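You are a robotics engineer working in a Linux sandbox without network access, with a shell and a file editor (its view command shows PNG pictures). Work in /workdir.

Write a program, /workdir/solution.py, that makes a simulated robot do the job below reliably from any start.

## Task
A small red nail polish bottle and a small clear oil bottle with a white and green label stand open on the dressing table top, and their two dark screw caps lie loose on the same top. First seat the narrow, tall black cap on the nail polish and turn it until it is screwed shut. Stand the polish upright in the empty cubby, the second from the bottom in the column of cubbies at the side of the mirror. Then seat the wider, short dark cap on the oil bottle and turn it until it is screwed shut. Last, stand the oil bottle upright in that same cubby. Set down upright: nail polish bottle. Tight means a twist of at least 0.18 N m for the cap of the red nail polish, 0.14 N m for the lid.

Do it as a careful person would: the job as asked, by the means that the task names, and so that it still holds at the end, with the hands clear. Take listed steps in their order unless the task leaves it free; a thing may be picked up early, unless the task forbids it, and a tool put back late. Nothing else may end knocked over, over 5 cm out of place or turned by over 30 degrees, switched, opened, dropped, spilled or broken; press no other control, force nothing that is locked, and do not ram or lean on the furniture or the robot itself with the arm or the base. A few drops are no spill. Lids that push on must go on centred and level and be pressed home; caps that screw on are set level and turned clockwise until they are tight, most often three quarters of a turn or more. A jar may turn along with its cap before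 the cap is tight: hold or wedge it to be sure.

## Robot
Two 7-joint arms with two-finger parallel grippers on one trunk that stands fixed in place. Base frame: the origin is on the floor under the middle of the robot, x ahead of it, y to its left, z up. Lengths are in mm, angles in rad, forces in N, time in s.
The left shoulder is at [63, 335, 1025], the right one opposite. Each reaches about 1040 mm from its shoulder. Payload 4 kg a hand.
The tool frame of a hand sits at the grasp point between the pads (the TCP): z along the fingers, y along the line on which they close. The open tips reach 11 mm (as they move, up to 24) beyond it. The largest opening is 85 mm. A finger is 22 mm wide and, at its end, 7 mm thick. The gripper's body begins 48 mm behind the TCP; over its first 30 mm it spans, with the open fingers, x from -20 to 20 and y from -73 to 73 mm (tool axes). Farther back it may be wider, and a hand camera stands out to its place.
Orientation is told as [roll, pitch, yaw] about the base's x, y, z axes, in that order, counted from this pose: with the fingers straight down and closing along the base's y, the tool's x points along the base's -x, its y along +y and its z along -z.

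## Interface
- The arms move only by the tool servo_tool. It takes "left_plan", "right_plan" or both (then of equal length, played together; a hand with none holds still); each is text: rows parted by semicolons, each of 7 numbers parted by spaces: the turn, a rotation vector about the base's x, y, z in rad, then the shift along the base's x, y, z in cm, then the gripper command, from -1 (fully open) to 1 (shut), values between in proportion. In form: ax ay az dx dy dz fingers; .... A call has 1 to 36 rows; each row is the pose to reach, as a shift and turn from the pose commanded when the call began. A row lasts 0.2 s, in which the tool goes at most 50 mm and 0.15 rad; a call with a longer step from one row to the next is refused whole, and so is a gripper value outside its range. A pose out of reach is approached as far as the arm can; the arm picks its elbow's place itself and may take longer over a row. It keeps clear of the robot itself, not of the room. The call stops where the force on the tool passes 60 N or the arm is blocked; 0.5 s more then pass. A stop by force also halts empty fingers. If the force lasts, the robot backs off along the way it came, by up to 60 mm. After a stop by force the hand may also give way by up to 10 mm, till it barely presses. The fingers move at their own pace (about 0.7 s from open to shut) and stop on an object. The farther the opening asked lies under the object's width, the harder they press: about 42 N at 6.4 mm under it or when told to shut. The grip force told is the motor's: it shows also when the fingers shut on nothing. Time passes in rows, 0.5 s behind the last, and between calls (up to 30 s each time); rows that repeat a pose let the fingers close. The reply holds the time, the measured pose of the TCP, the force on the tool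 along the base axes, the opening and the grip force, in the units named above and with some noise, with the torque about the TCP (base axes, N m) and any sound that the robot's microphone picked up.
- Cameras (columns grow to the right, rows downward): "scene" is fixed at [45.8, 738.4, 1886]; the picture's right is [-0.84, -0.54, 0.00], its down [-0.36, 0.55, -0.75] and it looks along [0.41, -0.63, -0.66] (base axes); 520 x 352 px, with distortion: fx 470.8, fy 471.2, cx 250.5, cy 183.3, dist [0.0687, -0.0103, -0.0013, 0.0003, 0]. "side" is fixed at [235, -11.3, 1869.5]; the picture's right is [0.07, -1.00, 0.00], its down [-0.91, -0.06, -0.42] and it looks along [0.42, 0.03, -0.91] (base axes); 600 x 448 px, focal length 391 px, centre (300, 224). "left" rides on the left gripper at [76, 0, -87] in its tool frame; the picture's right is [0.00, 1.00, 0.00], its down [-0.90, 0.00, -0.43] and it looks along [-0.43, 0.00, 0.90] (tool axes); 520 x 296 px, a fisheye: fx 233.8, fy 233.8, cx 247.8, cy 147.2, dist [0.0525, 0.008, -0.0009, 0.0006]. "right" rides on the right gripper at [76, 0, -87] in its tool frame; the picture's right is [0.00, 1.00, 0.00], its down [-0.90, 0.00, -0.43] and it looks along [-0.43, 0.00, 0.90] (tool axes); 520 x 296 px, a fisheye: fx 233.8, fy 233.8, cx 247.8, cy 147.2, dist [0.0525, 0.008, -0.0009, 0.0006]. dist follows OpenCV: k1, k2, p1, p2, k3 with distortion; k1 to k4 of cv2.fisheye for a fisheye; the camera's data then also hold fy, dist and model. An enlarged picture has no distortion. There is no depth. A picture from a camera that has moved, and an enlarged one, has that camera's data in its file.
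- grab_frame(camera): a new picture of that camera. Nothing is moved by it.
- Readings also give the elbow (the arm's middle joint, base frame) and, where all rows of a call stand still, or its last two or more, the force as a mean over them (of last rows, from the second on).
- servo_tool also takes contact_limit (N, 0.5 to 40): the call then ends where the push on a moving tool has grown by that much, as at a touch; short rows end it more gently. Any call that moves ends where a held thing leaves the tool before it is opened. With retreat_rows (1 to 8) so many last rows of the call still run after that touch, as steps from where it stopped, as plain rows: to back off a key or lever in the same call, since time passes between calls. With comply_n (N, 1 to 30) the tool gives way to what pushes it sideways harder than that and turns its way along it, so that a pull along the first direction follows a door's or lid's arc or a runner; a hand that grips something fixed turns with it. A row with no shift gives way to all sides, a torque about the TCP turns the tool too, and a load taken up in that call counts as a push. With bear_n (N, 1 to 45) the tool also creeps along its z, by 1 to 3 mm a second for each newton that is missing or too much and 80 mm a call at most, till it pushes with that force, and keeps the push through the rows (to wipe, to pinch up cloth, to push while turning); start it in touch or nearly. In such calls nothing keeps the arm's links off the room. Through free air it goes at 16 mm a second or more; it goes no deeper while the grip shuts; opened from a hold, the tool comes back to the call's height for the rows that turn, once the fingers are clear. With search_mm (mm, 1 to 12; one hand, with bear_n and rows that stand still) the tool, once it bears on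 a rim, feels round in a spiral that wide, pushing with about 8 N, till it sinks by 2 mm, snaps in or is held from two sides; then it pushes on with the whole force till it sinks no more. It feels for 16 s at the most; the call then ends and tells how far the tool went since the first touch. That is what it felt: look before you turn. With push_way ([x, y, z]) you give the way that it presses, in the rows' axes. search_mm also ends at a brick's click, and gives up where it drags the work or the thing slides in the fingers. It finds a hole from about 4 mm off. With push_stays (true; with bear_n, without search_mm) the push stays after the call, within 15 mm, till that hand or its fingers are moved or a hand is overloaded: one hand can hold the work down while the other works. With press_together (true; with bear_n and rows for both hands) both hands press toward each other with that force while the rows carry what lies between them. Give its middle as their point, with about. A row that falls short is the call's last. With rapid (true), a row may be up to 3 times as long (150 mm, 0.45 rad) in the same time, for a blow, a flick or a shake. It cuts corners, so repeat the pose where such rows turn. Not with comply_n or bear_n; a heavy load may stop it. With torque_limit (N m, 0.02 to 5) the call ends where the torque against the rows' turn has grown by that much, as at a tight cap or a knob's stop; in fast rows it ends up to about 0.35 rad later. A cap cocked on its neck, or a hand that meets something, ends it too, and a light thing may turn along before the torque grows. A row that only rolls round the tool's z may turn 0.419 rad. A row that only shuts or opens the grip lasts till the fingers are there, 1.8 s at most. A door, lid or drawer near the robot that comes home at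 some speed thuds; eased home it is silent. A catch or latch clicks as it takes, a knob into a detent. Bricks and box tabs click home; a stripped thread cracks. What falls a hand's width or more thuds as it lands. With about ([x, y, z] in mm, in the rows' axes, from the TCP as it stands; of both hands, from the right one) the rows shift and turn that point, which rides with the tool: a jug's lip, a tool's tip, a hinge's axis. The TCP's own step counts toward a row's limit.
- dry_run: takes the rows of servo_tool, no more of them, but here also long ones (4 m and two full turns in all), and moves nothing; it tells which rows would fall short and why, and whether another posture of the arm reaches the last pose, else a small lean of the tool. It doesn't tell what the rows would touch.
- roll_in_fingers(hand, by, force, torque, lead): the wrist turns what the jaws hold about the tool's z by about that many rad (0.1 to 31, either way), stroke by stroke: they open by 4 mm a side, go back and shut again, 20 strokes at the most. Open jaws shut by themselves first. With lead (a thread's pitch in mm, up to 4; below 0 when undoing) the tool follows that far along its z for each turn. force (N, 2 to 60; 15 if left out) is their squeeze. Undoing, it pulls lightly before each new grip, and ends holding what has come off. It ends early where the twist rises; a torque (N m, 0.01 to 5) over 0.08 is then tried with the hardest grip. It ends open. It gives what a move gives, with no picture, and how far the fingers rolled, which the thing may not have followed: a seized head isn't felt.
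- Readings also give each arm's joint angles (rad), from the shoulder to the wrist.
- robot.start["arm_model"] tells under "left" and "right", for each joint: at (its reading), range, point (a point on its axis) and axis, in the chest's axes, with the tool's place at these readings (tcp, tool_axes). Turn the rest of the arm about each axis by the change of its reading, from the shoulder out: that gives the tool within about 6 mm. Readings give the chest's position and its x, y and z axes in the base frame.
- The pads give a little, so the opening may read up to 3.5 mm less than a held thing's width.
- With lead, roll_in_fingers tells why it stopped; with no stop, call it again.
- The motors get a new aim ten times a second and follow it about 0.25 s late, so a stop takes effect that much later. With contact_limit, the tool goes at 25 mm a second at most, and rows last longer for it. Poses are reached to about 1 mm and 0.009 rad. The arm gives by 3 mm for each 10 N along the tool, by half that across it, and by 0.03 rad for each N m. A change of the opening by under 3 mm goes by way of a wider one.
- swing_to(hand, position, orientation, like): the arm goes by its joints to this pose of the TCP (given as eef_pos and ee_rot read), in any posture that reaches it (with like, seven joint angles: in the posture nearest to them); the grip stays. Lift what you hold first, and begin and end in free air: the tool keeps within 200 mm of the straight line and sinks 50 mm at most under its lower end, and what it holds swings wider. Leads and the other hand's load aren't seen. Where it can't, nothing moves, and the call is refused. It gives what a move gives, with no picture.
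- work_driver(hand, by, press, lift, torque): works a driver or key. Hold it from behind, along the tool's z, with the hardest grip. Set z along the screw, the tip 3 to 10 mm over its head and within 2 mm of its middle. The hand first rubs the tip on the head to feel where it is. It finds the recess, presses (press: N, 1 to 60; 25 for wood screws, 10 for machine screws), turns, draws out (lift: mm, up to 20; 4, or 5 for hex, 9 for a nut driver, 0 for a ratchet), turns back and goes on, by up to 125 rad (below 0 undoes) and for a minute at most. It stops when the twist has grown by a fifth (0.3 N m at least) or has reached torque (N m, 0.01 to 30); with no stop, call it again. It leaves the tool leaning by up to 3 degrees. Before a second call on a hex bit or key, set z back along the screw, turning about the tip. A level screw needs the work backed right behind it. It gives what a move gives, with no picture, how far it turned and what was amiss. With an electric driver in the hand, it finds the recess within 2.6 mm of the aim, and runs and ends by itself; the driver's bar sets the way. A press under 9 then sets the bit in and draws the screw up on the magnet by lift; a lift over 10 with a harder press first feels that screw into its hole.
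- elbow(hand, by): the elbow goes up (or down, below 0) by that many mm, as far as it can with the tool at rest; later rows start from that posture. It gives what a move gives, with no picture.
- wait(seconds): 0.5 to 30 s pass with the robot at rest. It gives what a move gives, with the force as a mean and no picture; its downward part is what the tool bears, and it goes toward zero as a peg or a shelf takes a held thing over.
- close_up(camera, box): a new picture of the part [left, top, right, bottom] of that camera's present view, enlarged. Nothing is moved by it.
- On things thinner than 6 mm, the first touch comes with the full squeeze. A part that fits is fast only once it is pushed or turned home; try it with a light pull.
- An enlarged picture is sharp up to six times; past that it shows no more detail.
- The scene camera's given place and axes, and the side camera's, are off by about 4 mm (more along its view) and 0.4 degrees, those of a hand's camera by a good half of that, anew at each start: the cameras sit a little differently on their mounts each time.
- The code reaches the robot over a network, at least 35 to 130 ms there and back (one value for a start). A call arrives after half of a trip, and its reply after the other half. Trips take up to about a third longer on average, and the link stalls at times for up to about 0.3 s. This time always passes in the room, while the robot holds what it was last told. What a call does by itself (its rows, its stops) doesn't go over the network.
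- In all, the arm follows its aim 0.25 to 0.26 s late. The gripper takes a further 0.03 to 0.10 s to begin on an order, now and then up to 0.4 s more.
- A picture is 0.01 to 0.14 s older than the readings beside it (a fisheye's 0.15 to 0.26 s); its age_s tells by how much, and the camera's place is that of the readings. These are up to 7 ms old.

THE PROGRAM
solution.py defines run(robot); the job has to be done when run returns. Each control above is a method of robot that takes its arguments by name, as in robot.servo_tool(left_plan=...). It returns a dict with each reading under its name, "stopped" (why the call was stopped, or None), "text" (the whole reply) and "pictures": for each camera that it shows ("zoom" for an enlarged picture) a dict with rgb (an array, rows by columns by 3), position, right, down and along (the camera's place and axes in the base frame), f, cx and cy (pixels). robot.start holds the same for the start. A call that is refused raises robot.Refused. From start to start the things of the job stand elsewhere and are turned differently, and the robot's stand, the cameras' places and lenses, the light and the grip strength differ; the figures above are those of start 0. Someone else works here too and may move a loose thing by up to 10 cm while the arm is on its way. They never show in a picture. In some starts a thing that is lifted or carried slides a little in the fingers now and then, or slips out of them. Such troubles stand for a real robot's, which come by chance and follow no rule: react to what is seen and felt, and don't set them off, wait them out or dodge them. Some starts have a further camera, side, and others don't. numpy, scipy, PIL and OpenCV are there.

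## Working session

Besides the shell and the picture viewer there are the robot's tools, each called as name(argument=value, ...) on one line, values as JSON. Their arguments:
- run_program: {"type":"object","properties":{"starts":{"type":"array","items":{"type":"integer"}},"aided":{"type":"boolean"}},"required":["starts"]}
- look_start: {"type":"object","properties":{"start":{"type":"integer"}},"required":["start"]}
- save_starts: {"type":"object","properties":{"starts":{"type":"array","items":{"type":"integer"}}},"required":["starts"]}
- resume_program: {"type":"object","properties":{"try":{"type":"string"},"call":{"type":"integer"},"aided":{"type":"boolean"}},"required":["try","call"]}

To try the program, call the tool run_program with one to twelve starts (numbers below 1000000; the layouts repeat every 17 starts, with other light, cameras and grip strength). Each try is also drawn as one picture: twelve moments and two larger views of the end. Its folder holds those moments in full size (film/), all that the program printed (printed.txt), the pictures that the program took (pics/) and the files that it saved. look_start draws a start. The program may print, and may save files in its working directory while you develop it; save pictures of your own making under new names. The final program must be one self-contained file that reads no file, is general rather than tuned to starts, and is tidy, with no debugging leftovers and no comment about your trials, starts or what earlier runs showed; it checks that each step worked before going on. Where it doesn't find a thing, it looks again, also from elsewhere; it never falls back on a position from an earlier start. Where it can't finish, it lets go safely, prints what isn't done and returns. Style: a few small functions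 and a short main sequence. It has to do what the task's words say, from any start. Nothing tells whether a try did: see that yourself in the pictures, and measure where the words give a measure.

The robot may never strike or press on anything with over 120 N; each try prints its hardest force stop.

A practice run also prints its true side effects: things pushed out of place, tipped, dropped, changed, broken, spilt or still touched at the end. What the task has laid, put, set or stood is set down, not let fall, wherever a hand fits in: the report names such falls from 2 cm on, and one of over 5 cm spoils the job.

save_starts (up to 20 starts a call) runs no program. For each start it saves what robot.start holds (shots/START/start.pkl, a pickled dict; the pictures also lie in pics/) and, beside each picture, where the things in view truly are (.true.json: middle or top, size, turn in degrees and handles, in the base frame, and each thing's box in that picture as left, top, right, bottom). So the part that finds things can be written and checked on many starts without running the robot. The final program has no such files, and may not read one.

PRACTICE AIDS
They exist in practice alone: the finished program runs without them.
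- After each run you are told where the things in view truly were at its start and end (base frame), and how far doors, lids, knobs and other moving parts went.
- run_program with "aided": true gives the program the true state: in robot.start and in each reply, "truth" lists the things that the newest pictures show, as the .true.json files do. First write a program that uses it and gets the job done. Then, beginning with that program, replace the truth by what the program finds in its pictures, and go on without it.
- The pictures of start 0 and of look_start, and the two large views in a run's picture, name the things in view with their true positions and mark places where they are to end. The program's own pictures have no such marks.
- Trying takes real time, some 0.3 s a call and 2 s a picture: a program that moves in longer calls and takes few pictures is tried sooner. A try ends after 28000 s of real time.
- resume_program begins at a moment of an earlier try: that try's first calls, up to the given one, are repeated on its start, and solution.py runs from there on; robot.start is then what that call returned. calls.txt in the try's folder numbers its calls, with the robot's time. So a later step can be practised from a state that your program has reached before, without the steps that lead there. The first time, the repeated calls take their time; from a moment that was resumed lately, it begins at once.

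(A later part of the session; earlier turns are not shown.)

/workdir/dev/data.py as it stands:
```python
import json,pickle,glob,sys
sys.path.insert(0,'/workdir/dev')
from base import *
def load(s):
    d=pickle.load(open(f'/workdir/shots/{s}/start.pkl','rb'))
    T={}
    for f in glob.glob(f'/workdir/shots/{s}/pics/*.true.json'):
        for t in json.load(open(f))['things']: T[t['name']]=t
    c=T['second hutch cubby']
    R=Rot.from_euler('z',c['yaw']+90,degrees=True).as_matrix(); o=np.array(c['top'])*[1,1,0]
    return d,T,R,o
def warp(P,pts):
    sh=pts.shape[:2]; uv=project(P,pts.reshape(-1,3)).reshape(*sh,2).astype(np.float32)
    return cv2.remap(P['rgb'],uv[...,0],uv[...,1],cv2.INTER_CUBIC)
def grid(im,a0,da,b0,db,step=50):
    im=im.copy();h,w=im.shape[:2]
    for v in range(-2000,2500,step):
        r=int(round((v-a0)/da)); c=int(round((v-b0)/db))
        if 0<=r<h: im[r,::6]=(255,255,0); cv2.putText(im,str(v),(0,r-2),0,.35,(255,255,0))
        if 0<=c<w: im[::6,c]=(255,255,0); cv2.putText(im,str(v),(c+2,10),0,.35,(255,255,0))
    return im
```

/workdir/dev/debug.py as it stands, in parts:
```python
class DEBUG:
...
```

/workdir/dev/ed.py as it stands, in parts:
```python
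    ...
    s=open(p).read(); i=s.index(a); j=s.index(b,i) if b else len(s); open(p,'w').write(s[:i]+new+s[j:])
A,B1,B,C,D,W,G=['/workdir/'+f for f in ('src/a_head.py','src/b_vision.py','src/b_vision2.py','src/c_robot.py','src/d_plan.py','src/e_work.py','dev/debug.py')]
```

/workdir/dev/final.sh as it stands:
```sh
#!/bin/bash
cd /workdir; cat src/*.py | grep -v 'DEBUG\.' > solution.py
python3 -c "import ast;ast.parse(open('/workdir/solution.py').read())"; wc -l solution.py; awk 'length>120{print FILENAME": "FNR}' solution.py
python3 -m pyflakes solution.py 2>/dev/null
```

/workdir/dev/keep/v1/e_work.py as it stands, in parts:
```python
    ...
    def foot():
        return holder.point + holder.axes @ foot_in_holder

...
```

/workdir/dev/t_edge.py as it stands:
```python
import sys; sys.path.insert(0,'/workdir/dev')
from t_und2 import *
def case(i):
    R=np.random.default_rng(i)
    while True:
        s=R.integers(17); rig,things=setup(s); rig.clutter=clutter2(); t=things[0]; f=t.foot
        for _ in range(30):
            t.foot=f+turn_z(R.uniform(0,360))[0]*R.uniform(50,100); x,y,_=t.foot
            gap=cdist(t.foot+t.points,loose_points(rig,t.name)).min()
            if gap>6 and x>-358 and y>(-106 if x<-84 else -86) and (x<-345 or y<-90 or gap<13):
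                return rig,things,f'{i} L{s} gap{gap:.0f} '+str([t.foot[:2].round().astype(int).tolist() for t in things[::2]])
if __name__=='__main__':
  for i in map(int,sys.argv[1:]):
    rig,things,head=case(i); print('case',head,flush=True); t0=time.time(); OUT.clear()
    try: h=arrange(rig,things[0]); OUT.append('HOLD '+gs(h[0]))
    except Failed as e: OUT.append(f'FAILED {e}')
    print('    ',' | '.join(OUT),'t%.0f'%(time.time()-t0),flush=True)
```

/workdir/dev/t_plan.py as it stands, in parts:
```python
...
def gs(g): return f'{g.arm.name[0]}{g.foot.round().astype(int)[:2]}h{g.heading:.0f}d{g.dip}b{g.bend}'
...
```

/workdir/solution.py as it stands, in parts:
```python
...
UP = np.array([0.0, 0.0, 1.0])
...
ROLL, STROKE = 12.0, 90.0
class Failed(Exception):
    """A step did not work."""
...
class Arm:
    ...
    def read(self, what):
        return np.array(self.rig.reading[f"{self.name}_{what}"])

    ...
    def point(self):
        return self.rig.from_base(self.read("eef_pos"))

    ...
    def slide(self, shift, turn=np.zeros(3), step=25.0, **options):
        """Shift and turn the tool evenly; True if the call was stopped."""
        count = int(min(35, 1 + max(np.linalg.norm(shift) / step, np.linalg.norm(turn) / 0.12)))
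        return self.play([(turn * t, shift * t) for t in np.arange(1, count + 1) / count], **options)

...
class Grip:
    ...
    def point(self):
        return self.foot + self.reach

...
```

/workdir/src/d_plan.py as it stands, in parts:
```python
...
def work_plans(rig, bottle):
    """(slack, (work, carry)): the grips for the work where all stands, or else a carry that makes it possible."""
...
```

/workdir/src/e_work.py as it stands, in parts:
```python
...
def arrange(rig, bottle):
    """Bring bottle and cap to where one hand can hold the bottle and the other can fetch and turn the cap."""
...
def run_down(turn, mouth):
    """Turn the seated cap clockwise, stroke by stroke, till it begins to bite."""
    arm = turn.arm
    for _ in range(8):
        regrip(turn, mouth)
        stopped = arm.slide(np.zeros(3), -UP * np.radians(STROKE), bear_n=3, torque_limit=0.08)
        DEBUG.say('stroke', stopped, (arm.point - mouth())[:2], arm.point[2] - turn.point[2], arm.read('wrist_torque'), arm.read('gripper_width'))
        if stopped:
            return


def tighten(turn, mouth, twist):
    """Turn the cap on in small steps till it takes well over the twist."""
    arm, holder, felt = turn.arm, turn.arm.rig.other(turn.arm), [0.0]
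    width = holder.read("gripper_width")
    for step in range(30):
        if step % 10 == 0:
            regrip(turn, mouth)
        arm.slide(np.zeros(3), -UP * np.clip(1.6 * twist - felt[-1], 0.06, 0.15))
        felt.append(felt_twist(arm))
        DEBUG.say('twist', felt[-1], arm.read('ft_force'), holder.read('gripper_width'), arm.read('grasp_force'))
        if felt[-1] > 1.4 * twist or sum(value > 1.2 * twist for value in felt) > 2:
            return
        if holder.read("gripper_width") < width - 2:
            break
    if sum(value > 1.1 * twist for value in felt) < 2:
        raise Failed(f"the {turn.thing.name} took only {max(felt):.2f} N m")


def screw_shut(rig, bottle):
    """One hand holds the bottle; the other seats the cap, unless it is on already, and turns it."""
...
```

run_program(starts=[1035,1036,1037,1038,1039,1040,1041,1043,1044,1045,1046,1047])

```text
start 1035: the program ran to its end; ended at 557 s after 295 calls; force stops 0; side effects: none; picture: runs/035_start1035/film.png
truly, at the start (base frame, mm): nail polish bottle middle [704.0, 95.0, 769.0], turned 92.0 degrees; second hutch cubby top [805.0, -212.0, 1078.0], turned -135.0 degrees; oil dropper bottle middle [825.0, 134.0, 790.0], turned -20.0 degrees
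truly, at the end (base frame, mm): nail polish bottle middle [824.0, -167.0, 1097.0], turned 49.0 degrees; second hutch cubby top [805.0, -212.0, 1078.0], turned -135.0 degrees; oil dropper bottle middle [783.0, -211.0, 1118.0], turned -63.0 degrees
truly, parts that move: white roller drum turns from 0 (shut) to 360 (open) degrees: -1.6 at the start, -1.6 to -1.6 on the way, -1.6 at the end; wide dressing table drawer slides from 0 (shut) to 265 (open) mm: 0 at the start, 0 to 0 on the way, 0 at the end; upper dressing table drawer slides from 0 (shut) to 265 (open) mm: 0 at the start, 0 to 0 on the way, 0 at the end; hair pin case lid turns from 0 (shut) to 115 (open) degrees: -0 at the start, -0 to -0 on the way, -0 at the end; lower dressing table drawer slides from 0 (shut) to 265 (open) mm: 0 at the start, 0 to 0 on the way, 0 at the end; water spray pump slides from 0 (shut) to 5 (open) mm: -0 at the start, -0 to -0 on the way, -0 at the end

start 1036: the program ran to its end; ended at 465 s after 251 calls; force stops 0; side effects: none; picture: runs/035_start1036/film.png
truly, at the start (base frame, mm): nail polish bottle middle [491.0, 18.0, 769.0], turned -48.0 degrees; second hutch cubby top [734.0, -212.0, 1078.0], turned -135.0 degrees; oil dropper bottle middle [559.0, 32.0, 790.0], turned -154.0 degrees; hair spray can middle [707.0, -269.0, 1377.0], turned -135.0 degrees; lid middle [707.0, -269.0, 1444.0], turned -135.0 degrees
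truly, at the end (base frame, mm): nail polish bottle middle [752.0, -168.0, 1097.0], turned -31.0 degrees; second hutch cubby top [734.0, -212.0, 1078.0], turned -135.0 degrees; oil dropper bottle middle [711.0, -210.0, 1118.0], turned 175.0 degrees
truly, parts that move: water spray pump slides from 0 (shut) to 5 (open) mm: -0 at the start, -0 to -0 on the way, -0 at the end; upper dressing table drawer slides from 0 (shut) to 265 (open) mm: 0 at the start, 0 to 0 on the way, 0 at the end; lower dressing table drawer slides from 0 (shut) to 265 (open) mm: 0 at the start, 0 to 0 on the way, 0 at the end; white roller drum turns from 0 (shut) to 360 (open) degrees: -1.6 at the start, -1.6 to -1.6 on the way, -1.6 at the end; hair pin case lid turns from 0 (shut) to 115 (open) degrees: -0 at the start, -0 to -0 on the way, -0 at the end; wide dressing table drawer slides from 0 (shut) to 265 (open) mm: 0 at the start, 0 to 0 on the way, 0 at the end

start 1037: the program ran to its end; ended at 482 s after 244 calls; force stops 0; side effects: none; picture: runs/035_start1037/film.png
truly, at the start (base frame, mm): nail polish bottle middle [531.0, 66.0, 769.0], turned -34.0 degrees; second hutch cubby top [819.0, -81.0, 1078.0], turned -90.0 degrees; oil dropper bottle middle [475.0, 166.0, 790.0], turned -129.0 degrees
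truly, at the end (base frame, mm): nail polish bottle middle [794.0, -124.0, 1097.0], turned -67.0 degrees; second hutch cubby top [819.0, -81.0, 1078.0], turned -90.0 degrees; oil dropper bottle middle [794.0, -67.0, 1118.0], turned -164.0 degrees
truly, parts that move: water spray pump slides from 0 (shut) to 5 (open) mm: -0 at the start, -0 to -0 on the way, -0 at the end; serum pump slides from 0 (shut) to 7 (open) mm: -0 at the start, -0 to -0 on the way, -0 at the end; scent pump slides from 0 (shut) to 2 (open) mm: -0 at the start, -0 to -0 on the way, -0 at the end; white roller drum turns from 0 (shut) to 360 (open) degrees: -1.6 at the start, -1.6 to -1.6 on the way, -1.6 at the end; bare refill drum turns from 0 (shut) to 360 (open) degrees: 0 at the start, 0 to 0 on the way, 0 at the end; wide dressing table drawer slides from 0 (shut) to 265 (open) mm: 0 at the start, 0 to 0 on the way, 0 at the end; hair pin case lid turns from 0 (shut) to 115 (open) degrees: -0 at the start, -0 to -0 on the way, -0 at the end; upper dressing table drawer slides from 0 (shut) to 265 (open) mm: 0 at the start, 0 to 0 on the way, 0 at the end

start 1038: the program ran to its end; ended at 668 s after 345 calls; force stops 0; side effects: none; picture: runs/035_start1038/film.png
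truly, at the start (base frame, mm): nail polish bottle middle [877.0, 109.0, 769.0], turned 105.0 degrees; second hutch cubby top [805.0, -212.0, 1078.0], turned -135.0 degrees; oil dropper bottle middle [818.0, -83.0, 790.0], turned -3.0 degrees
truly, at the end (base frame, mm): nail polish bottle middle [821.0, -166.0, 1097.0], turned 47.0 degrees; second hutch cubby top [805.0, -212.0, 1078.0], turned -135.0 degrees; oil dropper bottle middle [781.0, -212.0, 1118.0], turned -63.0 degrees
truly, parts that move: water spray pump slides from 0 (shut) to 5 (open) mm: -0 at the start, -0 to -0 on the way, -0 at the end; white roller drum turns from 0 (shut) to 360 (open) degrees: -1.6 at the start, -1.6 to -1.6 on the way, -1.6 at the end; hair pin case lid turns from 0 (shut) to 115 (open) degrees: -0 at the start, -0 to -0 on the way, -0 at the end; upper dressing table drawer slides from 0 (shut) to 265 (open) mm: 0 at the start, 0 to 0 on the way, 0 at the end; wide dressing table drawer slides from 0 (shut) to 265 (open) mm: 0 at the start, 0 to 0 on the way, 0 at the end; lower dressing table drawer slides from 0 (shut) to 265 (open) mm: 0 at the start, 0 to 0 on the way, 0 at the end

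start 1039: the program ran to its end; ended at 883 s after 434 calls; force stops 0; side effects: none; picture: runs/035_start1039/film.png
truly, at the start (base frame, mm): nail polish bottle middle [641.0, -122.0, 769.0], turned 147.0 degrees; second hutch cubby top [734.0, -212.0, 1078.0], turned -135.0 degrees; oil dropper bottle middle [745.0, 6.0, 790.0], turned 164.0 degrees; hair spray can middle [707.0, -269.0, 1377.0], turned -135.0 degrees; lid middle [707.0, -269.0, 1444.0], turned -135.0 degrees
truly, at the end (base frame, mm): nail polish bottle middle [755.0, -168.0, 1097.0], turned 121.0 degrees; second hutch cubby top [734.0, -212.0, 1078.0], turned -135.0 degrees; oil dropper bottle middle [706.0, -208.0, 1118.0], turned 120.0 degrees
truly, parts that move: upper dressing table drawer slides from 0 (shut) to 265 (open) mm: 0 at the start, 0 to 0 on the way, 0 at the end; lower dressing table drawer slides from 0 (shut) to 265 (open) mm: 0 at the start, 0 to 0 on the way, 0 at the end; white roller drum turns from 0 (shut) to 360 (open) degrees: -1.6 at the start, -1.6 to -1.6 on the way, -1.6 at the end; hair pin case lid turns from 0 (shut) to 115 (open) degrees: -0 at the start, -0 to -0 on the way, -0 at the end; wide dressing table drawer slides from 0 (shut) to 265 (open) mm: 0 at the start, 0 to 0 on the way, 0 at the end; water spray pump slides from 0 (shut) to 5 (open) mm: -0 at the start, -0 to -0 on the way, -0 at the end
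Trying again: the left hand was stopped: stopped in row 12 (left hand): the held thing left the tool; the commanded pose is now the measured one.
Trying again: the right hand was stopped: stopped in row 7 (right hand): the held thing left the tool; the commanded pose is now the measured one.

start 1040: the program ran to its end; ended at 595 s after 306 calls; force stops 0; side effects: none; picture: runs/035_start1040/film.png
truly, at the start (base frame, mm): nail polish bottle middle [804.0, 90.0, 769.0], turned 14.0 degrees; second hutch cubby top [805.0, -212.0, 1078.0], turned -135.0 degrees; oil dropper bottle middle [675.0, 45.0, 790.0], turned 121.0 degrees
truly, at the end (base frame, mm): nail polish bottle middle [820.0, -168.0, 1097.0], turned -49.0 degrees; second hutch cubby top [805.0, -212.0, 1078.0], turned -135.0 degrees; oil dropper bottle middle [781.0, -209.0, 1118.0], turned 75.0 degrees
truly, parts that move: white roller drum turns from 0 (shut) to 360 (open) degrees: -1.6 at the start, -1.6 to -1.6 on the way, -1.6 at the end; upper dressing table drawer slides from 0 (shut) to 265 (open) mm: 0 at the start, 0 to 0 on the way, 0 at the end; hair pin case lid turns from 0 (shut) to 115 (open) degrees: -0 at the start, -0 to -0 on the way, -0 at the end; wide dressing table drawer slides from 0 (shut) to 265 (open) mm: 0 at the start, 0 to 0 on the way, 0 at the end; lower dressing table drawer slides from 0 (shut) to 265 (open) mm: 0 at the start, 0 to 0 on the way, 0 at the end; water spray pump slides from 0 (shut) to 5 (open) mm: -0 at the start, -0 to -0 on the way, -0 at the end
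Trying again: the nail polish is not where it was expected.

start 1041: the program ran to its end; ended at 607 s after 309 calls; force stops 0; side effects: none; picture: runs/035_start1041/film.png
truly, at the start (base frame, mm): nail polish bottle middle [816.0, 57.0, 769.0], turned -131.0 degrees; second hutch cubby top [734.0, -212.0, 1078.0], turned -135.0 degrees; oil dropper bottle middle [574.0, -141.0, 790.0], turned -148.0 degrees; hair spray can middle [707.0, -269.0, 1377.0], turned -135.0 degrees; lid middle [707.0, -269.0, 1444.0], turned -135.0 degrees
truly, at the end (base frame, mm): nail polish bottle middle [754.0, -171.0, 1097.0], turned -132.0 degrees; second hutch cubby top [734.0, -212.0, 1078.0], turned -135.0 degrees; oil dropper bottle middle [709.0, -214.0, 1118.0], turned -165.0 degrees
truly, parts that move: upper dressing table drawer slides from 0 (shut) to 265 (open) mm: 0 at the start, 0 to 0 on the way, 0 at the end; hair pin case lid turns from 0 (shut) to 115 (open) degrees: -0 at the start, -0 to -0 on the way, -0 at the end; white roller drum turns from 0 (shut) to 360 (open) degrees: -1.6 at the start, -1.6 to -1.6 on the way, -1.6 at the end; water spray pump slides from 0 (shut) to 5 (open) mm: -0 at the start, -0 to -0 on the way, -0 at the end; wide dressing table drawer slides from 0 (shut) to 265 (open) mm: 0 at the start, 0 to 0 on the way, 0 at the end; lower dressing table drawer slides from 0 (shut) to 265 (open) mm: 0 at the start, 0 to 0 on the way, 0 at the end
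Trying again: the nail polish is not where it was expected.

start 1043: the program ran to its end; ended at 647 s after 318 calls; force stops 0; side effects: none; picture: runs/035_start1043/film.png
truly, at the start (base frame, mm): nail polish bottle middle [595.0, 102.0, 769.0], turned -144.0 degrees; second hutch cubby top [734.0, -141.0, 1078.0], turned -135.0 degrees; oil dropper bottle middle [537.0, 141.0, 790.0], turned -72.0 degrees; hair spray can middle [707.0, -198.0, 1377.0], turned -135.0 degrees; lid middle [707.0, -198.0, 1444.0], turned -135.0 degrees; hand cream tube middle [709.0, -143.0, 977.0], turned -115.0 degrees
truly, at the end (base frame, mm): nail polish bottle middle [753.0, -98.0, 1097.0], turned 173.0 degrees; second hutch cubby top [734.0, -141.0, 1078.0], turned -135.0 degrees; oil dropper bottle middle [709.0, -138.0, 1118.0], turned -119.0 degrees
truly, parts that move: water spray pump slides from 0 (shut) to 5 (open) mm: -0 at the start, -0 to -0 on the way, -0 at the end; upper dressing table drawer slides from 0 (shut) to 265 (open) mm: 0 at the start, 0 to 0 on the way, 0 at the end; lower dressing table drawer slides from 0 (shut) to 265 (open) mm: 0 at the start, 0 to 0 on the way, 0 at the end; white roller drum turns from 0 (shut) to 360 (open) degrees: -1.6 at the start, -1.6 to -1.6 on the way, -1.6 at the end; hair pin case lid turns from 0 (shut) to 115 (open) degrees: -0 at the start, -0 to -0 on the way, -0 at the end; wide dressing table drawer slides from 0 (shut) to 265 (open) mm: 0 at the start, 0 to 0 on the way, 0 at the end; scent pump slides from 0 (shut) to 2 (open) mm: -0 at the start, -0 to -0 on the way, -0 at the end; bare refill drum turns from 0 (shut) to 360 (open) degrees: 0 at the start, 0 to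 0 on the way, 0 at the end

start 1044: the program ran to its end; ended at 625 s after 317 calls; force stops 0; side effects: none; picture: runs/035_start1044/film.png
truly, at the start (base frame, mm): nail polish bottle middle [738.0, -76.0, 769.0], turned 168.0 degrees; second hutch cubby top [734.0, -212.0, 1078.0], turned -135.0 degrees; oil dropper bottle middle [604.0, 116.0, 790.0], turned -20.0 degrees; hair spray can middle [707.0, -269.0, 1377.0], turned -135.0 degrees; lid middle [707.0, -269.0, 1444.0], turned -135.0 degrees
truly, at the end (base frame, mm): nail polish bottle middle [750.0, -170.0, 1097.0], turned -170.0 degrees; second hutch cubby top [734.0, -212.0, 1078.0], turned -135.0 degrees; oil dropper bottle middle [710.0, -211.0, 1118.0], turned -66.0 degrees
truly, parts that move: white roller drum turns from 0 (shut) to 360 (open) degrees: -1.6 at the start, -1.6 to -1.6 on the way, -1.6 at the end; upper dressing table drawer slides from 0 (shut) to 265 (open) mm: 0 at the start, 0 to 0 on the way, 0 at the end; hair pin case lid turns from 0 (shut) to 115 (open) degrees: -0 at the start, -0 to -0 on the way, -0 at the end; lower dressing table drawer slides from 0 (shut) to 265 (open) mm: 0 at the start, 0 to 0 on the way, 0 at the end; water spray pump slides from 0 (shut) to 5 (open) mm: -0 at the start, -0 to -0 on the way, -0 at the end; wide dressing table drawer slides from 0 (shut) to 265 (open) mm: 0 at the start, 0 to 0 on the way, 0 at the end

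start 1045: the program ran to its end; ended at 557 s after 277 calls; force stops 0; side effects: none; picture: runs/035_start1045/film.png
truly, at the start (base frame, mm): nail polish bottle middle [447.0, -366.0, 769.0], turned -50.0 degrees; second hutch cubby top [522.0, -636.0, 1078.0], turned -135.0 degrees; oil dropper bottle middle [517.0, -281.0, 790.0], turned 177.0 degrees; lotion cap middle [542.0, -559.0, 1024.0], turned -95.0 degrees; shampoo cap middle [612.0, -518.0, 1048.0], turned -75.0 degrees; hair spray can middle [495.0, -693.0, 1377.0], turned -135.0 degrees; body lotion bottle middle [542.0, -559.0, 965.0], turned -95.0 degrees; water spray pump middle [668.0, -467.0, 1045.0], slid to -0.0 (shut 0.0, open 5.0); conditioner cap middle [649.0, -554.0, 1048.0], turned -75.0 degrees; shampoo bottle middle [612.0, -518.0, 975.0], turned -75.0 degrees; hand cream tube middle [497.0, -638.0, 977.0], turned -115.0 degrees; lid middle [495.0, -693.0, 1444.0], turned -135.0 degrees
truly, at the end (base frame, mm): nail polish bottle middle [542.0, -593.0, 1097.0], turned -158.0 degrees; second hutch cubby top [522.0, -636.0, 1078.0], turned -135.0 degrees; oil dropper bottle middle [500.0, -634.0, 1118.0], turned -168.0 degrees; lotion cap middle [542.0, -559.0, 1024.0], turned -95.0 degrees; cap of the red nail polish middle [542.0, -593.0, 1123.0], turned -163.0 degrees; lid middle [500.0, -634.0, 1153.0], turned -30.0 degrees; body lotion bottle middle [542.0, -559.0, 965.0], turned -95.0 degrees; hand cream tube middle [497.0, -638.0, 977.0], turned -115.0 degrees; shampoo cap middle [612.0, -518.0, 1048.0], turned -75.0 degrees; perfume cap middle [605.0, -472.0, 928.0], turned -135.0 degrees; tube cap middle [497.0, -638.0, 913.0], turned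 -115.0 degrees; shampoo bottle middle [612.0, -518.0, 975.0], turned -75.0 degrees; miniature perfume bottle middle [605.0, -472.0, 916.0], turned -135.0 degrees; blue lid middle [630.0, -470.0, 925.0], turned -135.0 degrees; water spray pump middle [668.0, -467.0, 1045.0], slid to -0.0 (shut 0.0, open 5.0); eye gel pot middle [630.0, -470.0, 916.0], turned -135.0 degrees
truly, parts that move: water spray pump slides from 0 (shut) to 5 (open) mm: -0 at the start, -0 to -0 on the way, -0 at the end; white roller drum turns from 0 (shut) to 360 (open) degrees: -1.6 at the start, -1.6 to -1.6 on the way, -1.6 at the end; bare refill drum turns from 0 (shut) to 360 (open) degrees: 0 at the start, 0 to 0 on the way, 0 at the end; wide dressing table drawer slides from 0 (shut) to 265 (open) mm: 0 at the start, 0 to 0 on the way, 0 at the end; upper dressing table drawer slides from 0 (shut) to 265 (open) mm: 0 at the start, 0 to 0 on the way, 0 at the end; hair pin case lid turns from 0 (shut) to 115 (open) degrees: -0 at the start, -0 to -0 on the way, -0 at the end; lower dressing table drawer slides from 0 (shut) to 265 (open) mm: 0 at the start, 0 to 0 on the way, 0 at the end; scent pump slides from 0 (shut) to 2 (open) mm: -0 at the start, -0 to -0 on the way, -0 at the end

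start 1046: the program ran to its end; ended at 563 s after 289 calls; force stops 0; side effects: none; picture: runs/035_start1046/film.png
truly, at the start (base frame, mm): nail polish bottle middle [487.0, 15.0, 769.0], turned -125.0 degrees; second hutch cubby top [769.0, -131.0, 1078.0], turned -90.0 degrees; oil dropper bottle middle [555.0, -5.0, 790.0], turned -108.0 degrees
truly, at the end (base frame, mm): nail polish bottle middle [751.0, -177.0, 1097.0], turned 54.0 degrees; second hutch cubby top [769.0, -131.0, 1078.0], turned -90.0 degrees; oil dropper bottle middle [751.0, -116.0, 1118.0], turned -96.0 degrees; white lint roller middle [540.0, 285.0, 764.0], turned -92.0 degrees
truly, parts that move: water spray pump slides from 0 (shut) to 5 (open) mm: -0 at the start, -0 to -0 on the way, -0 at the end; white roller drum turns from 0 (shut) to 360 (open) degrees: -1.6 at the start, -1.6 to -1.6 on the way, -1.6 at the end; scent pump slides from 0 (shut) to 2 (open) mm: -0 at the start, -0 to -0 on the way, -0 at the end; upper dressing table drawer slides from 0 (shut) to 265 (open) mm: 0 at the start, 0 to 0 on the way, 0 at the end; hair pin case lid turns from 0 (shut) to 115 (open) degrees: -0 at the start, -0 to -0 on the way, -0 at the end; lower dressing table drawer slides from 0 (shut) to 265 (open) mm: 0 at the start, 0 to 0 on the way, 0 at the end; wide dressing table drawer slides from 0 (shut) to 265 (open) mm: 0 at the start, 0 to 0 on the way, 0 at the end; serum pump slides from 0 (shut) to 7 (open) mm: -0 at the start, -0 to -0 on the way, -0 at the end

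start 1047: the program ran to its end; ended at 700 s after 344 calls; force stops 0; side effects: none; picture: runs/035_start1047/film.png
truly, at the start (base frame, mm): nail polish bottle middle [902.0, 204.0, 769.0], turned 34.0 degrees; second hutch cubby top [805.0, -141.0, 1078.0], turned -135.0 degrees; oil dropper bottle middle [521.0, 62.0, 790.0], turned -179.0 degrees; hair spray can middle [778.0, -198.0, 1377.0], turned -135.0 degrees
truly, at the end (base frame, mm): nail polish bottle middle [823.0, -97.0, 1097.0], turned -49.0 degrees; second hutch cubby top [805.0, -141.0, 1078.0], turned -135.0 degrees; oil dropper bottle middle [779.0, -137.0, 1118.0], turned 135.0 degrees
truly, parts that move: upper dressing table drawer slides from 0 (shut) to 265 (open) mm: 0 at the start, 0 to 0 on the way, 0 at the end; white roller drum turns from 0 (shut) to 360 (open) degrees: -1.6 at the start, -1.6 to -1.6 on the way, -1.6 at the end; wide dressing table drawer slides from 0 (shut) to 265 (open) mm: 0 at the start, 0 to 0 on the way, 0 at the end; bare refill drum turns from 0 (shut) to 360 (open) degrees: 0 at the start, 0 to 0 on the way, 0 at the end; scent pump slides from 0 (shut) to 2 (open) mm: -0 at the start, -0 to -0 on the way, -0 at the end; hair pin case lid turns from 0 (shut) to 115 (open) degrees: -0 at the start, -0 to -0 on the way, -0 at the end; lower dressing table drawer slides from 0 (shut) to 265 (open) mm: 0 at the start, 0 to 0 on the way, 0 at the end; water spray pump slides from 0 (shut) to 5 (open) mm: -0 at the start, -0 to -0 on the way, -0 at the end
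Trying again: the left hand does not hold the nail polish.
```

```bash
cd /workdir && cp solution.py dev/keep/final_035.py; cat dev/ends.py; ls runs/035_start1039; head -c 1500 runs/035_start1039/calls.txt; python3 dev/ends.py 035
```

```text
import sys,glob,cv2,numpy as np
ims=[]
for d in sorted(glob.glob(f'/workdir/runs/{sys.argv[1]}_start*')):
    f=sorted(glob.glob(d+'/pics/*_zoom.png'))[-2]
    im=cv2.resize(cv2.imread(f),(260,260),interpolation=cv2.INTER_AREA); im=(255*(im/255.)**0.55).astype(np.uint8)
    cv2.putText(im,d.split('start')[1],(2,14),0,.5,(0,255,255)); ims.append(im)
ims+=[0*ims[0]]*(-len(ims)%4)
cv2.imwrite('/tmp/m.png',np.vstack([np.hstack(ims[i:i+4]) for i in range(0,len(ims),4)]))
calls.txt
film
film.png
pics
printed.txt
solution.py
1 9.9 s swing_to
2 12.8 s swing_to
3 15.4 s swing_to
4 15.5 s close_up
5 15.6 s close_up
6 15.7 s close_up
7 19.4 s swing_to
8 23.0 s swing_to
9 26.5 s swing_to
10 29.8 s swing_to
11 29.9 s close_up
12 30.0 s close_up
13 30.1 s close_up
14 34.8 s wait
15 34.9 s close_up
16 39.8 s wait
17 39.9 s close_up
18 45.2 s wait
19 45.4 s close_up
20 50.3 s wait
21 50.4 s close_up
22 69.1 s swing_to
23 72.3 s swing_to
24 73.7 s servo_tool
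25 76.8 s swing_to
26 80.0 s swing_to
27 83.1 s swing_to
28 84.2 s wait
29 84.3 s close_up
30 85.8 s servo_tool
31 86.6 s servo_tool
32 87.7 s wait
33 87.8 s close_up
34 90.7 s servo_tool
35 92.3 s servo_tool
36 93.7 s servo_tool
37 94.9 s servo_tool
38 96.5 s servo_tool
39 98.3 s servo_tool
40 99.1 s servo_tool
41 106.7 s servo_tool
42 109.3 s servo_tool
43 110.5 s servo_tool
44 111.9 s servo_tool
45 113.7 s servo_tool
46 114.8 s wait
47 114.9 s close_up
48 121.1 s swing_to
49 124.5 s swing_to
50 127.8 s swing_to
51 129.2 s servo_tool
52 132.4 s swing_to
53 135.5 s swing_to
54 138.7 s swing_to
55 141.9 s swing_to
56 144.0 s swing_to
57 146.2 s swing_to
58 147.3 s wait
59 147.4 s close_up
60 149.1 s servo_tool
61 150.2 s wait
62 150.3 s close_up
63 153.2 s servo_tool
64 154.6 s servo_tool
65 155.8 s servo_tool
66 160.7 s swing_to
67 165.6 s swing_to
68 166.7 s wait
69 166.8 s close_up
70 170.3 s servo_tool
71 171.5 s wait
72 171.6 s close_up
73 172.6 s servo_tool
74 175.2 s swing_to
75 176.3 s wait
76 176.4 s close_up
77 179.9 s servo_tool
78 181.0 s w
```

View /tmp/m.png

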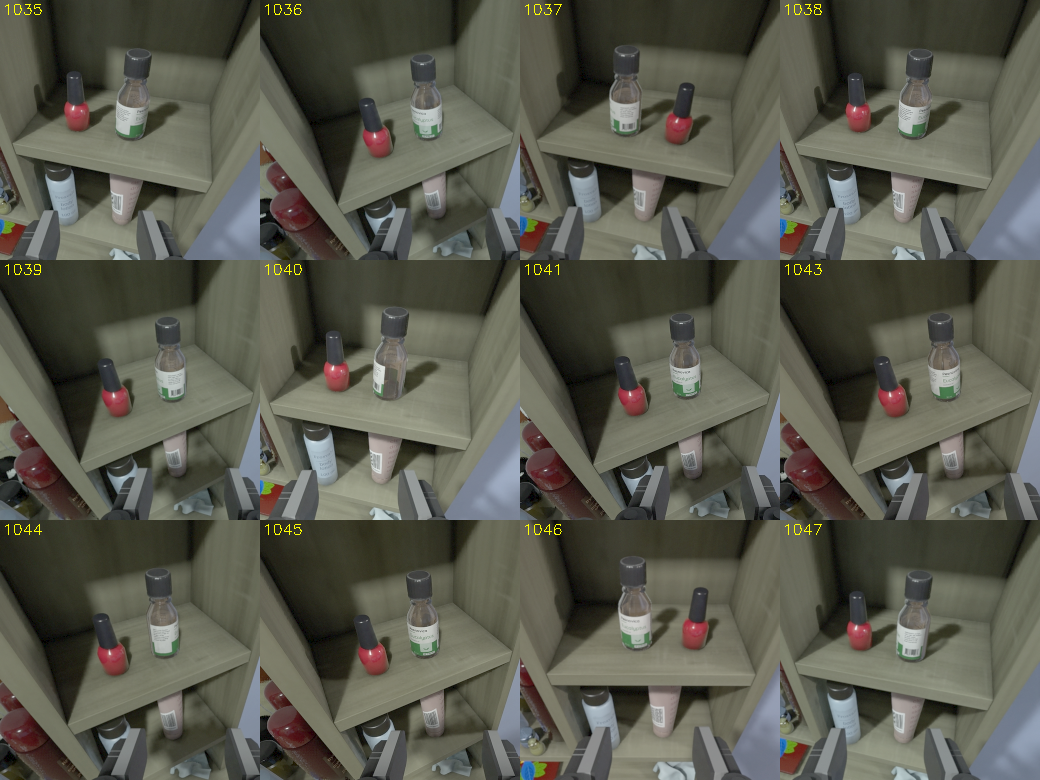

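View /workdir/runs/035_start1039/film.png

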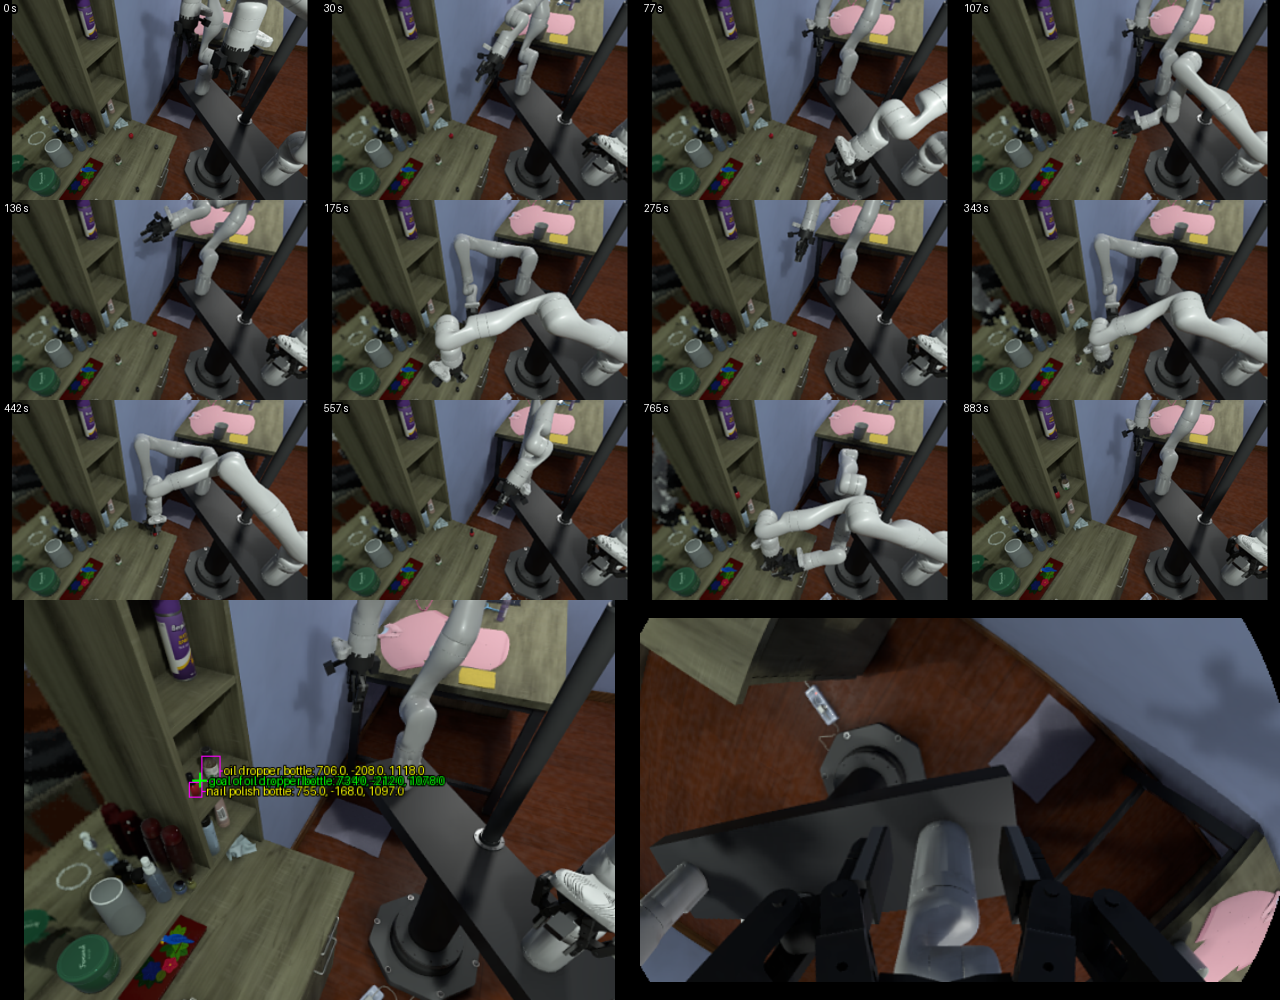

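```bash
cd /workdir && cat runs/035_start1039/printed.txt runs/035_start1047/printed.txt; awk '{printf "%s:%s ", $1, substr($4,1,2)}' runs/035_start1039/calls.txt | cut -c1-3400; echo; awk '{printf "%s:%s ", $1, substr($4,1,2)}' runs/035_start1047/calls.txt | cut -c1-1200; ls runs/035_start1047/pics | grep png | head -40 | tr '\n' ' '; echo; ls runs/035_start1039/pics | grep png | tr '\n' ' '
```

```text
Trying again: the left hand was stopped: stopped in row 12 (left hand): the held thing left the tool; the commanded pose is now the measured one.
Trying again: the right hand was stopped: stopped in row 7 (right hand): the held thing left the tool; the commanded pose is now the measured one.
Trying again: the left hand does not hold the nail polish.
1:sw 2:sw 3:sw 4:cl 5:cl 6:cl 7:sw 8:sw 9:sw 10:sw 11:cl 12:cl 13:cl 14:wa 15:cl 16:wa 17:cl 18:wa 19:cl 20:wa 21:cl 22:sw 23:sw 24:se 25:sw 26:sw 27:sw 28:wa 29:cl 30:se 31:se 32:wa 33:cl 34:se 35:se 36:se 37:se 38:se 39:se 40:se 41:se 42:se 43:se 44:se 45:se 46:wa 47:cl 48:sw 49:sw 50:sw 51:se 52:sw 53:sw 54:sw 55:sw 56:sw 57:sw 58:wa 59:cl 60:se 61:wa 62:cl 63:se 64:se 65:se 66:sw 67:sw 68:wa 69:cl 70:se 71:wa 72:cl 73:se 74:sw 75:wa 76:cl 77:se 78:wa 79:cl 80:se 81:wa 82:cl 83:se 84:se 85:se 86:se 87:se 88:se 89:se 90:se 91:se 92:se 93:se 94:sw 95:sw 96:sw 97:sw 98:sw 99:sw 100:sw 101:cl 102:cl 103:cl 104:sw 105:sw 106:cl 107:cl 108:cl 109:wa 110:cl 111:wa 112:cl 113:wa 114:cl 115:wa 116:cl 117:se 118:sw 119:sw 120:sw 121:sw 122:sw 123:sw 124:wa 125:cl 126:se 127:se 128:wa 129:cl 130:se 131:se 132:se 133:se 134:sw 135:sw 136:wa 137:cl 138:se 139:wa 140:cl 141:se 142:sw 143:wa 144:cl 145:se 146:wa 147:cl 148:se 149:wa 150:cl 151:se 152:se 153:se 154:se 155:se 156:se 157:se 158:se 159:se 160:se 161:se 162:se 163:se 164:se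 165:se 166:se 167:se 168:se 169:se 170:se 171:se 172:se 173:se 174:se 175:se 176:se 177:wa 178:wa 179:wa 180:wa 181:wa 182:wa 183:se 184:wa 185:wa 186:wa 187:wa 188:wa 189:wa 190:se 191:wa 192:wa 193:wa 194:wa 195:wa 196:wa 197:se 198:wa 199:wa 200:wa 201:wa 202:wa 203:wa 204:se 205:wa 206:wa 207:wa 208:wa 209:wa 210:wa 211:se 212:wa 213:wa 214:wa 215:wa 216:wa 217:wa 218:se 219:wa 220:wa 221:wa 222:wa 223:wa 224:wa 225:se 226:se 227:se 228:se 229:se 230:se 231:sw 232:sw 233:se 234:sw 235:wa 236:cl 237:se 238:se 239:wa 240:cl 241:se 242:se 243:se 244:se 245:se 246:se 247:se 248:se 249:sw 250:sw 251:sw 252:sw 253:sw 254:sw 255:cl 256:cl 257:cl 258:sw 259:sw 260:sw 261:cl 262:cl 263:cl 264:wa 265:cl 266:wa 267:cl 268:wa 269:cl 270:sw 271:sw 272:se 273:sw 274:sw 275:sw 276:wa 277:cl 278:se 279:se 280:wa 281:cl 282:se 283:se 284:se 285:se 286:se 287:se 288:se 289:se 290:se 291:se 292:se 293:se 294:wa 295:cl 296:sw 297:sw 298:sw 299:se 300:sw 301:sw 302:sw 303:sw 304:sw 305:wa 306:cl 307:se 308:wa 309:cl 310:se 311:se 312:se 313:se 314:se 315:se 316:se 317:se 318:se 319:se 320:se 321:wa 322:cl 323:se 324:sw 325:sw 326:wa 327:cl 328:se 329:se 330:wa 331:cl 332:se 333:se 334:se 335:se 336:sw 337:sw 338:wa 339:cl 340:se 341:wa 342:cl 343:se 344:sw 345:wa 346:cl 347:se 348:wa 349:cl 350:se 351:wa 352:cl 353:se 354:se 355:se 356:se 357:se 358:se 359:se 360:se 361:se 362:se 363:se 364:se 365:se 366:se 367:se 368:se 369:se 370:se 371:se 372:se 373:se 374:se 375:se 376:se 377:se 378:wa 379:wa 380:wa 381:wa 382:wa 383:wa 384:se 385:wa 386:wa 387:wa 388:wa 389:wa 390:wa 391:se 392:se 393:se 394:se 395:se 396:se 397:sw 398:sw 399:se 400:sw 401:wa 402:cl 403:se 404:wa 405:cl 406:se 407:se 408:se 409:se 410:se 411:se 412:se 413:se 414:se 415:se 416:se 417:se 418:wa 419:cl 420:sw 421:sw 422:sw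 423:sw 424:sw 425:se 426:sw 427:sw 428:cl 429:wa 430:cl 431:sw 432:sw 

1:sw 2:sw 3:sw 4:sw 5:cl 6:cl 7:cl 8:sw 9:sw 10:sw 11:sw 12:cl 13:cl 14:cl 15:wa 16:cl 17:wa 18:cl 19:wa 20:cl 21:wa 22:cl 23:sw 24:sw 25:se 26:sw 27:sw 28:sw 29:wa 30:cl 31:se 32:se 33:wa 34:cl 35:se 36:se 37:se 38:se 39:se 40:se 41:se 42:sw 43:sw 44:sw 45:cl 46:cl 47:cl 48:sw 49:sw 50:sw 51:sw 52:cl 53:cl 54:cl 55:wa 56:cl 57:wa 58:cl 59:wa 60:cl 61:wa 62:cl 63:sw 64:sw 65:se 66:sw 67:sw 68:sw 69:wa 70:cl 71:se 72:wa 73:cl 74:se 75:se 76:se 77:se 78:se 79:se 80:se 81:se 82:se 83:wa 84:cl 85:se 86:sw 87:sw 88:sw 89:wa 90:cl 91:se 92:wa 93:cl 94:se 95:se 96:se 97:se 98:se 99:se 100:se 101:se 102:se 103:wa 104:cl 105:sw 106:sw 107:se 108:sw 109:sw 110:sw 111:sw 112:sw 113:sw 114:wa 115:cl 116:se 117:wa 118:cl 119:se 120:se 121:se 122:sw 123:sw 124:wa 125:cl 126:se 127:wa 128:cl 129:se 130:sw 131:wa 132:cl 133:se 134:wa 135:cl 136:se 137:wa 138:cl 139:se 140:se 141:se 142:se 143:se 144:se 145:se 146:se 147:se 148:se 149:se 150:se 151:se 152:se 153:se 154:se 155:se 156:se 157:se 158:se 159:se 160:se 161:se 162:se 163:wa 164:wa 165:wa 166:wa 167:wa 168:wa 169:se 170:wa 171:wa 172:wa 173:wa 174:wa 175:wa 176:se 177:wa 178:wa 179:wa 180:wa 181:wa 182:wa 183:se 184:se 185:se 186:se 187:se
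000_left.png 000_right.png 000_scene.png 000_side.png 007_zoom.png 008_zoom.png 009_zoom.png 016_zoom.png 017_zoom.png 018_zoom.png 021_zoom.png 023_zoom.png 026_zoom.png 028_zoom.png 039_zoom.png 043_zoom.png 057_zoom.png 059_zoom.png 060_zoom.png 066_zoom.png 067_zoom.png 068_zoom.png 071_zoom.png 073_zoom.png 076_zoom.png 078_zoom.png 088_zoom.png 091_zoom.png 104_zoom.png 111_zoom.png 114_zoom.png 127_zoom.png 139_zoom.png 142_zoom.png 150_zoom.png 153_zoom.png 158_zoom.png 161_zoom.png 164_zoom.png 225_zoom.png 
000_left.png 000_right.png 000_scene.png 000_side.png 006_zoom.png 007_zoom.png 008_zoom.png 015_zoom.png 016_zoom.png 017_zoom.png 019_zoom.png 022_zoom.png 026_zoom.png 029_zoom.png 040_zoom.png 044_zoom.png 062_zoom.png 078_zoom.png 081_zoom.png 090_zoom.png 093_zoom.png 098_zoom.png 101_zoom.png 104_zoom.png 127_zoom.png 128_zoom.png 129_zoom.png 133_zoom.png 134_zoom.png 135_zoom.png 137_zoom.png 140_zoom.png 143_zoom.png 145_zoom.png 156_zoom.png 160_zoom.png 169_zoom.png 173_zoom.png 177_zoom.png 180_zoom.png 183_zoom.png 275_zoom.png 279_zoom.png 295_zoom.png 296_zoom.png 297_zoom.png 302_zoom.png 303_zoom.png 304_zoom.png 307_zoom.png 309_zoom.png 311_zoom.png 320_zoom.png 324_zoom.png 339_zoom.png 351_zoom.png 354_zoom.png 367_zoom.png 373_zoom.png 377_zoom.png 385_zoom.png 388_zoom.png 392_zoom.png 395_zoom.png 399_zoom.png 451_zoom.png 454_zoom.png 468_zoom.png 478_zoom.png 480_zoom.png 
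```

```bash
cd /workdir && python3 - <<'EOF'
import cv2,numpy as np
L=[('1047',n) for n in '021 039 043 071 088 091 104'.split()]+[('1039',n) for n in '104 140 143 145 279 307 324'.split()]
ims=[]
for r,n in L:
    im=cv2.resize(cv2.imread(f'runs/035_start{r}/pics/{n}_zoom.png'),(200,200),interpolation=cv2.INTER_AREA); im=(255*(im/255.)**0.6).astype(np.uint8)
    cv2.putText(im,r+' '+n,(2,14),0,.5,(0,255,255)); ims.append(im)
cv2.imwrite('/tmp/m.png',np.vstack([np.hstack(ims[i:i+7]) for i in (0,7)]))
EOF
sed -n 33,42p runs/035_start1047/calls.txt; sed -n 82,93p runs/035_start1039/calls.txt
```

```text
33 96.8 s wait
34 96.9 s close_up
35 99.7 s servo_tool
36 101.1 s servo_tool
37 102.2 s servo_tool
38 103.7 s servo_tool
39 105.0 s servo_tool
40 106.4 s servo_tool
41 108.2 s servo_tool
42 111.3 s swing_to
82 184.4 s close_up
83 187.1 s servo_tool
84 188.9 s servo_tool
85 190.2 s servo_tool
86 191.0 s servo_tool
87 193.9 s servo_tool
88 195.3 s servo_tool
89 196.7 s servo_tool
90 198.3 s servo_tool
91 199.6 s servo_tool
92 201.0 s servo_tool
93 202.8 s servo_tool
```

View /tmp/m.png

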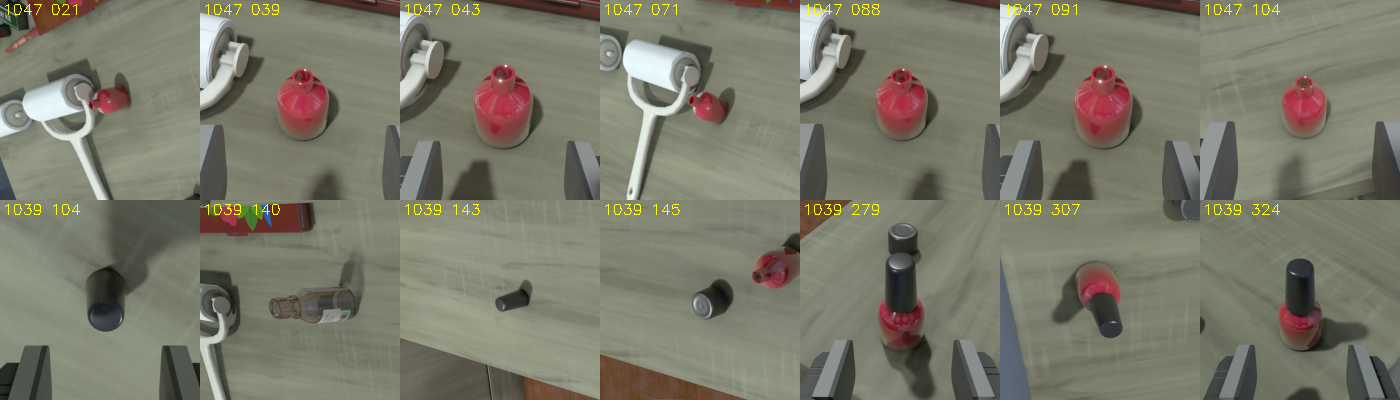

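```bash
cd /workdir && cat dev/t_und2.py | head -60; cat > /tmp/t21.py <<'EOF'
import sys; sys.path.insert(0,'/workdir/dev')
import t_edge, time
from t_edge import *
rig,things,head=case(21); print(head, [(t.name,t.foot.round()) for t in rig.things], flush=True)
t0=time.time()
for room,(w,c) in work_plans(rig,things[0]):
    print('%.0f s room %.2f'%(time.time()-t0,room), 'work' if w else 'carry', c and (c[0].thing.name, gs(c[0]), gs(c[2])), flush=True)
    if room>=1: break
print('end %.0f'%(time.time()-t0))
EOF
cd dev && OMP_NUM_THREADS=1 timeout 560 python3 /tmp/t21.py
```

```text
import sys; sys.path.insert(0,'/workdir/dev')
from t_plan import *
import t_plan
def clutter2():
    B=[(-310,-195,410,435,22),(-200,-125,358,490,46),(-175,-125,535,662,46),(-72,28,205,670,46),(-64,28,-92,-4,34)]
    return np.array([(x,y,750+z) for a,b,c,d,h in B for x in np.arange(a,b+1,8) for y in np.arange(c,d+1,8) for z in range(10,h+1,12)],float)
def case(i):
    R=np.random.default_rng(i); s=R.choice([7,7,7,2,2,4]); rig,things=setup(s); rig.clutter=clutter2(); t=things[0]; f=t.foot
    while True:
        t.foot=f+turn_z(R.uniform(0,360))[0]*R.uniform(50,100)
        if cdist(t.foot+t.points,loose_points(rig,t.name)).min()>10 and t.foot[0]>-85 and t.foot[1]>-85: break
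    t.foot=t.foot+[R.uniform(-1,5),0,0]
    return rig,things,f'{i} L{s} {t.name} '+str([t.foot[:2].round().astype(int).tolist() for t in things])
if __name__=='__main__':
  for i in (range(int(sys.argv[1]),int(sys.argv[2])) if sys.argv[1]!='l' else map(int,sys.argv[2:])):
    rig,things,head=case(i); print('case',head,flush=True); t0=time.time(); OUT.clear()
    try: arrange(rig,things[0])
    except Failed as e: OUT.append(f'FAILED {e}')
    print('    ',' | '.join(OUT),'t%.0f'%(time.time()-t0),flush=True)
21 L5 gap39 [[-357, 254], [-286, -58]] [('nail polish', array([-357.,  254.,  750.])), ('oil bottle', array([-286.,  -58.,  750.])), ('tall cap', array([-299.,  241.,  750.])), ('short cap', array([-289.,    1.,  750.]))]
3 s room 0.31 carry ('nail polish', 'r[-357  254]h135d60b1', 'r[-319  317]h120d60b1')
end 127
```

```bash
cd /workdir/dev && grep -n -i 'timeout\|alarm' t_plan.py; cat > /tmp/t21.py <<'EOF'
import sys; sys.path.insert(0,'/workdir/dev')
import t_edge, time
from t_edge import *
rig,things,head=case(21); t0=time.time()
try: h=arrange(rig,things[0]); OUT.append('HOLD '+gs(h[0]))
except Failed as e: OUT.append(f'FAILED {e}')
print(' | '.join(OUT),'t%.0f'%(time.time()-t0))
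EOF
OMP_NUM_THREADS=1 timeout 570 python3 /tmp/t21.py
```

```text
nail r[-357  254]h135d60b1>r[-319  317]h120d60b1 lift30 s1.0 | HOLD r[-319  317]h30d22b-1 t232
```

```bash
cd /workdir && python3 - <<'EOF'
p='src/e_work.py'; s=open(p).read()
def rep(a,b):
    global s
    assert s.count(a)==1,a
    s=s.replace(a,b)
rep('''            return
        if holder.read("gripper_width") < width - 2:
            break
    if sum(value > 1.1 * twist for value in felt) < 2:
        raise Failed(f"the {turn.thing.name} took only {max(felt):.2f} N m")
''','''            break
        if holder.read("gripper_width") < width - 2:
            break
    if max(felt) <= 1.4 * twist and sum(value > 1.1 * twist for value in felt) < 2:
        raise Failed(f"the {turn.thing.name} took only {max(felt):.2f} N m")
    print(f"The {turn.thing.name} is tight at {max(felt):.2f} N m.")
''')
rep('''        stopped = arm.slide(np.zeros(3), -UP * np.radians(STROKE), bear_n=3, torque_limit=0.08)
        DEBUG.say('stroke', stopped, (arm.point - mouth())[:2], arm.point[2] - turn.point[2], arm.read('wrist_torque'), arm.read('gripper_width'))
        if stopped:
''','''        if arm.slide(np.zeros(3), -UP * np.radians(STROKE), bear_n=3, torque_limit=0.08):
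''')
open(p,'w').write(s)
EOF
dev/final.sh; diff dev/keep/final_035.py solution.py; grep -n -i 'debug\|truth\|open(\|trial' solution.py
```

```text
1296 solution.py
1192,1193c1192
<         stopped = arm.slide(np.zeros(3), -UP * np.radians(STROKE), bear_n=3, torque_limit=0.08)
<         if stopped:
---
>         if arm.slide(np.zeros(3), -UP * np.radians(STROKE), bear_n=3, torque_limit=0.08):
1207c1206
<             return
---
>             break
1210c1209
<     if sum(value > 1.1 * twist for value in felt) < 2:
---
>     if max(felt) <= 1.4 * twist and sum(value > 1.1 * twist for value in felt) < 2:
1211a1211
>     print(f"The {turn.thing.name} is tight at {max(felt):.2f} N m.")
```

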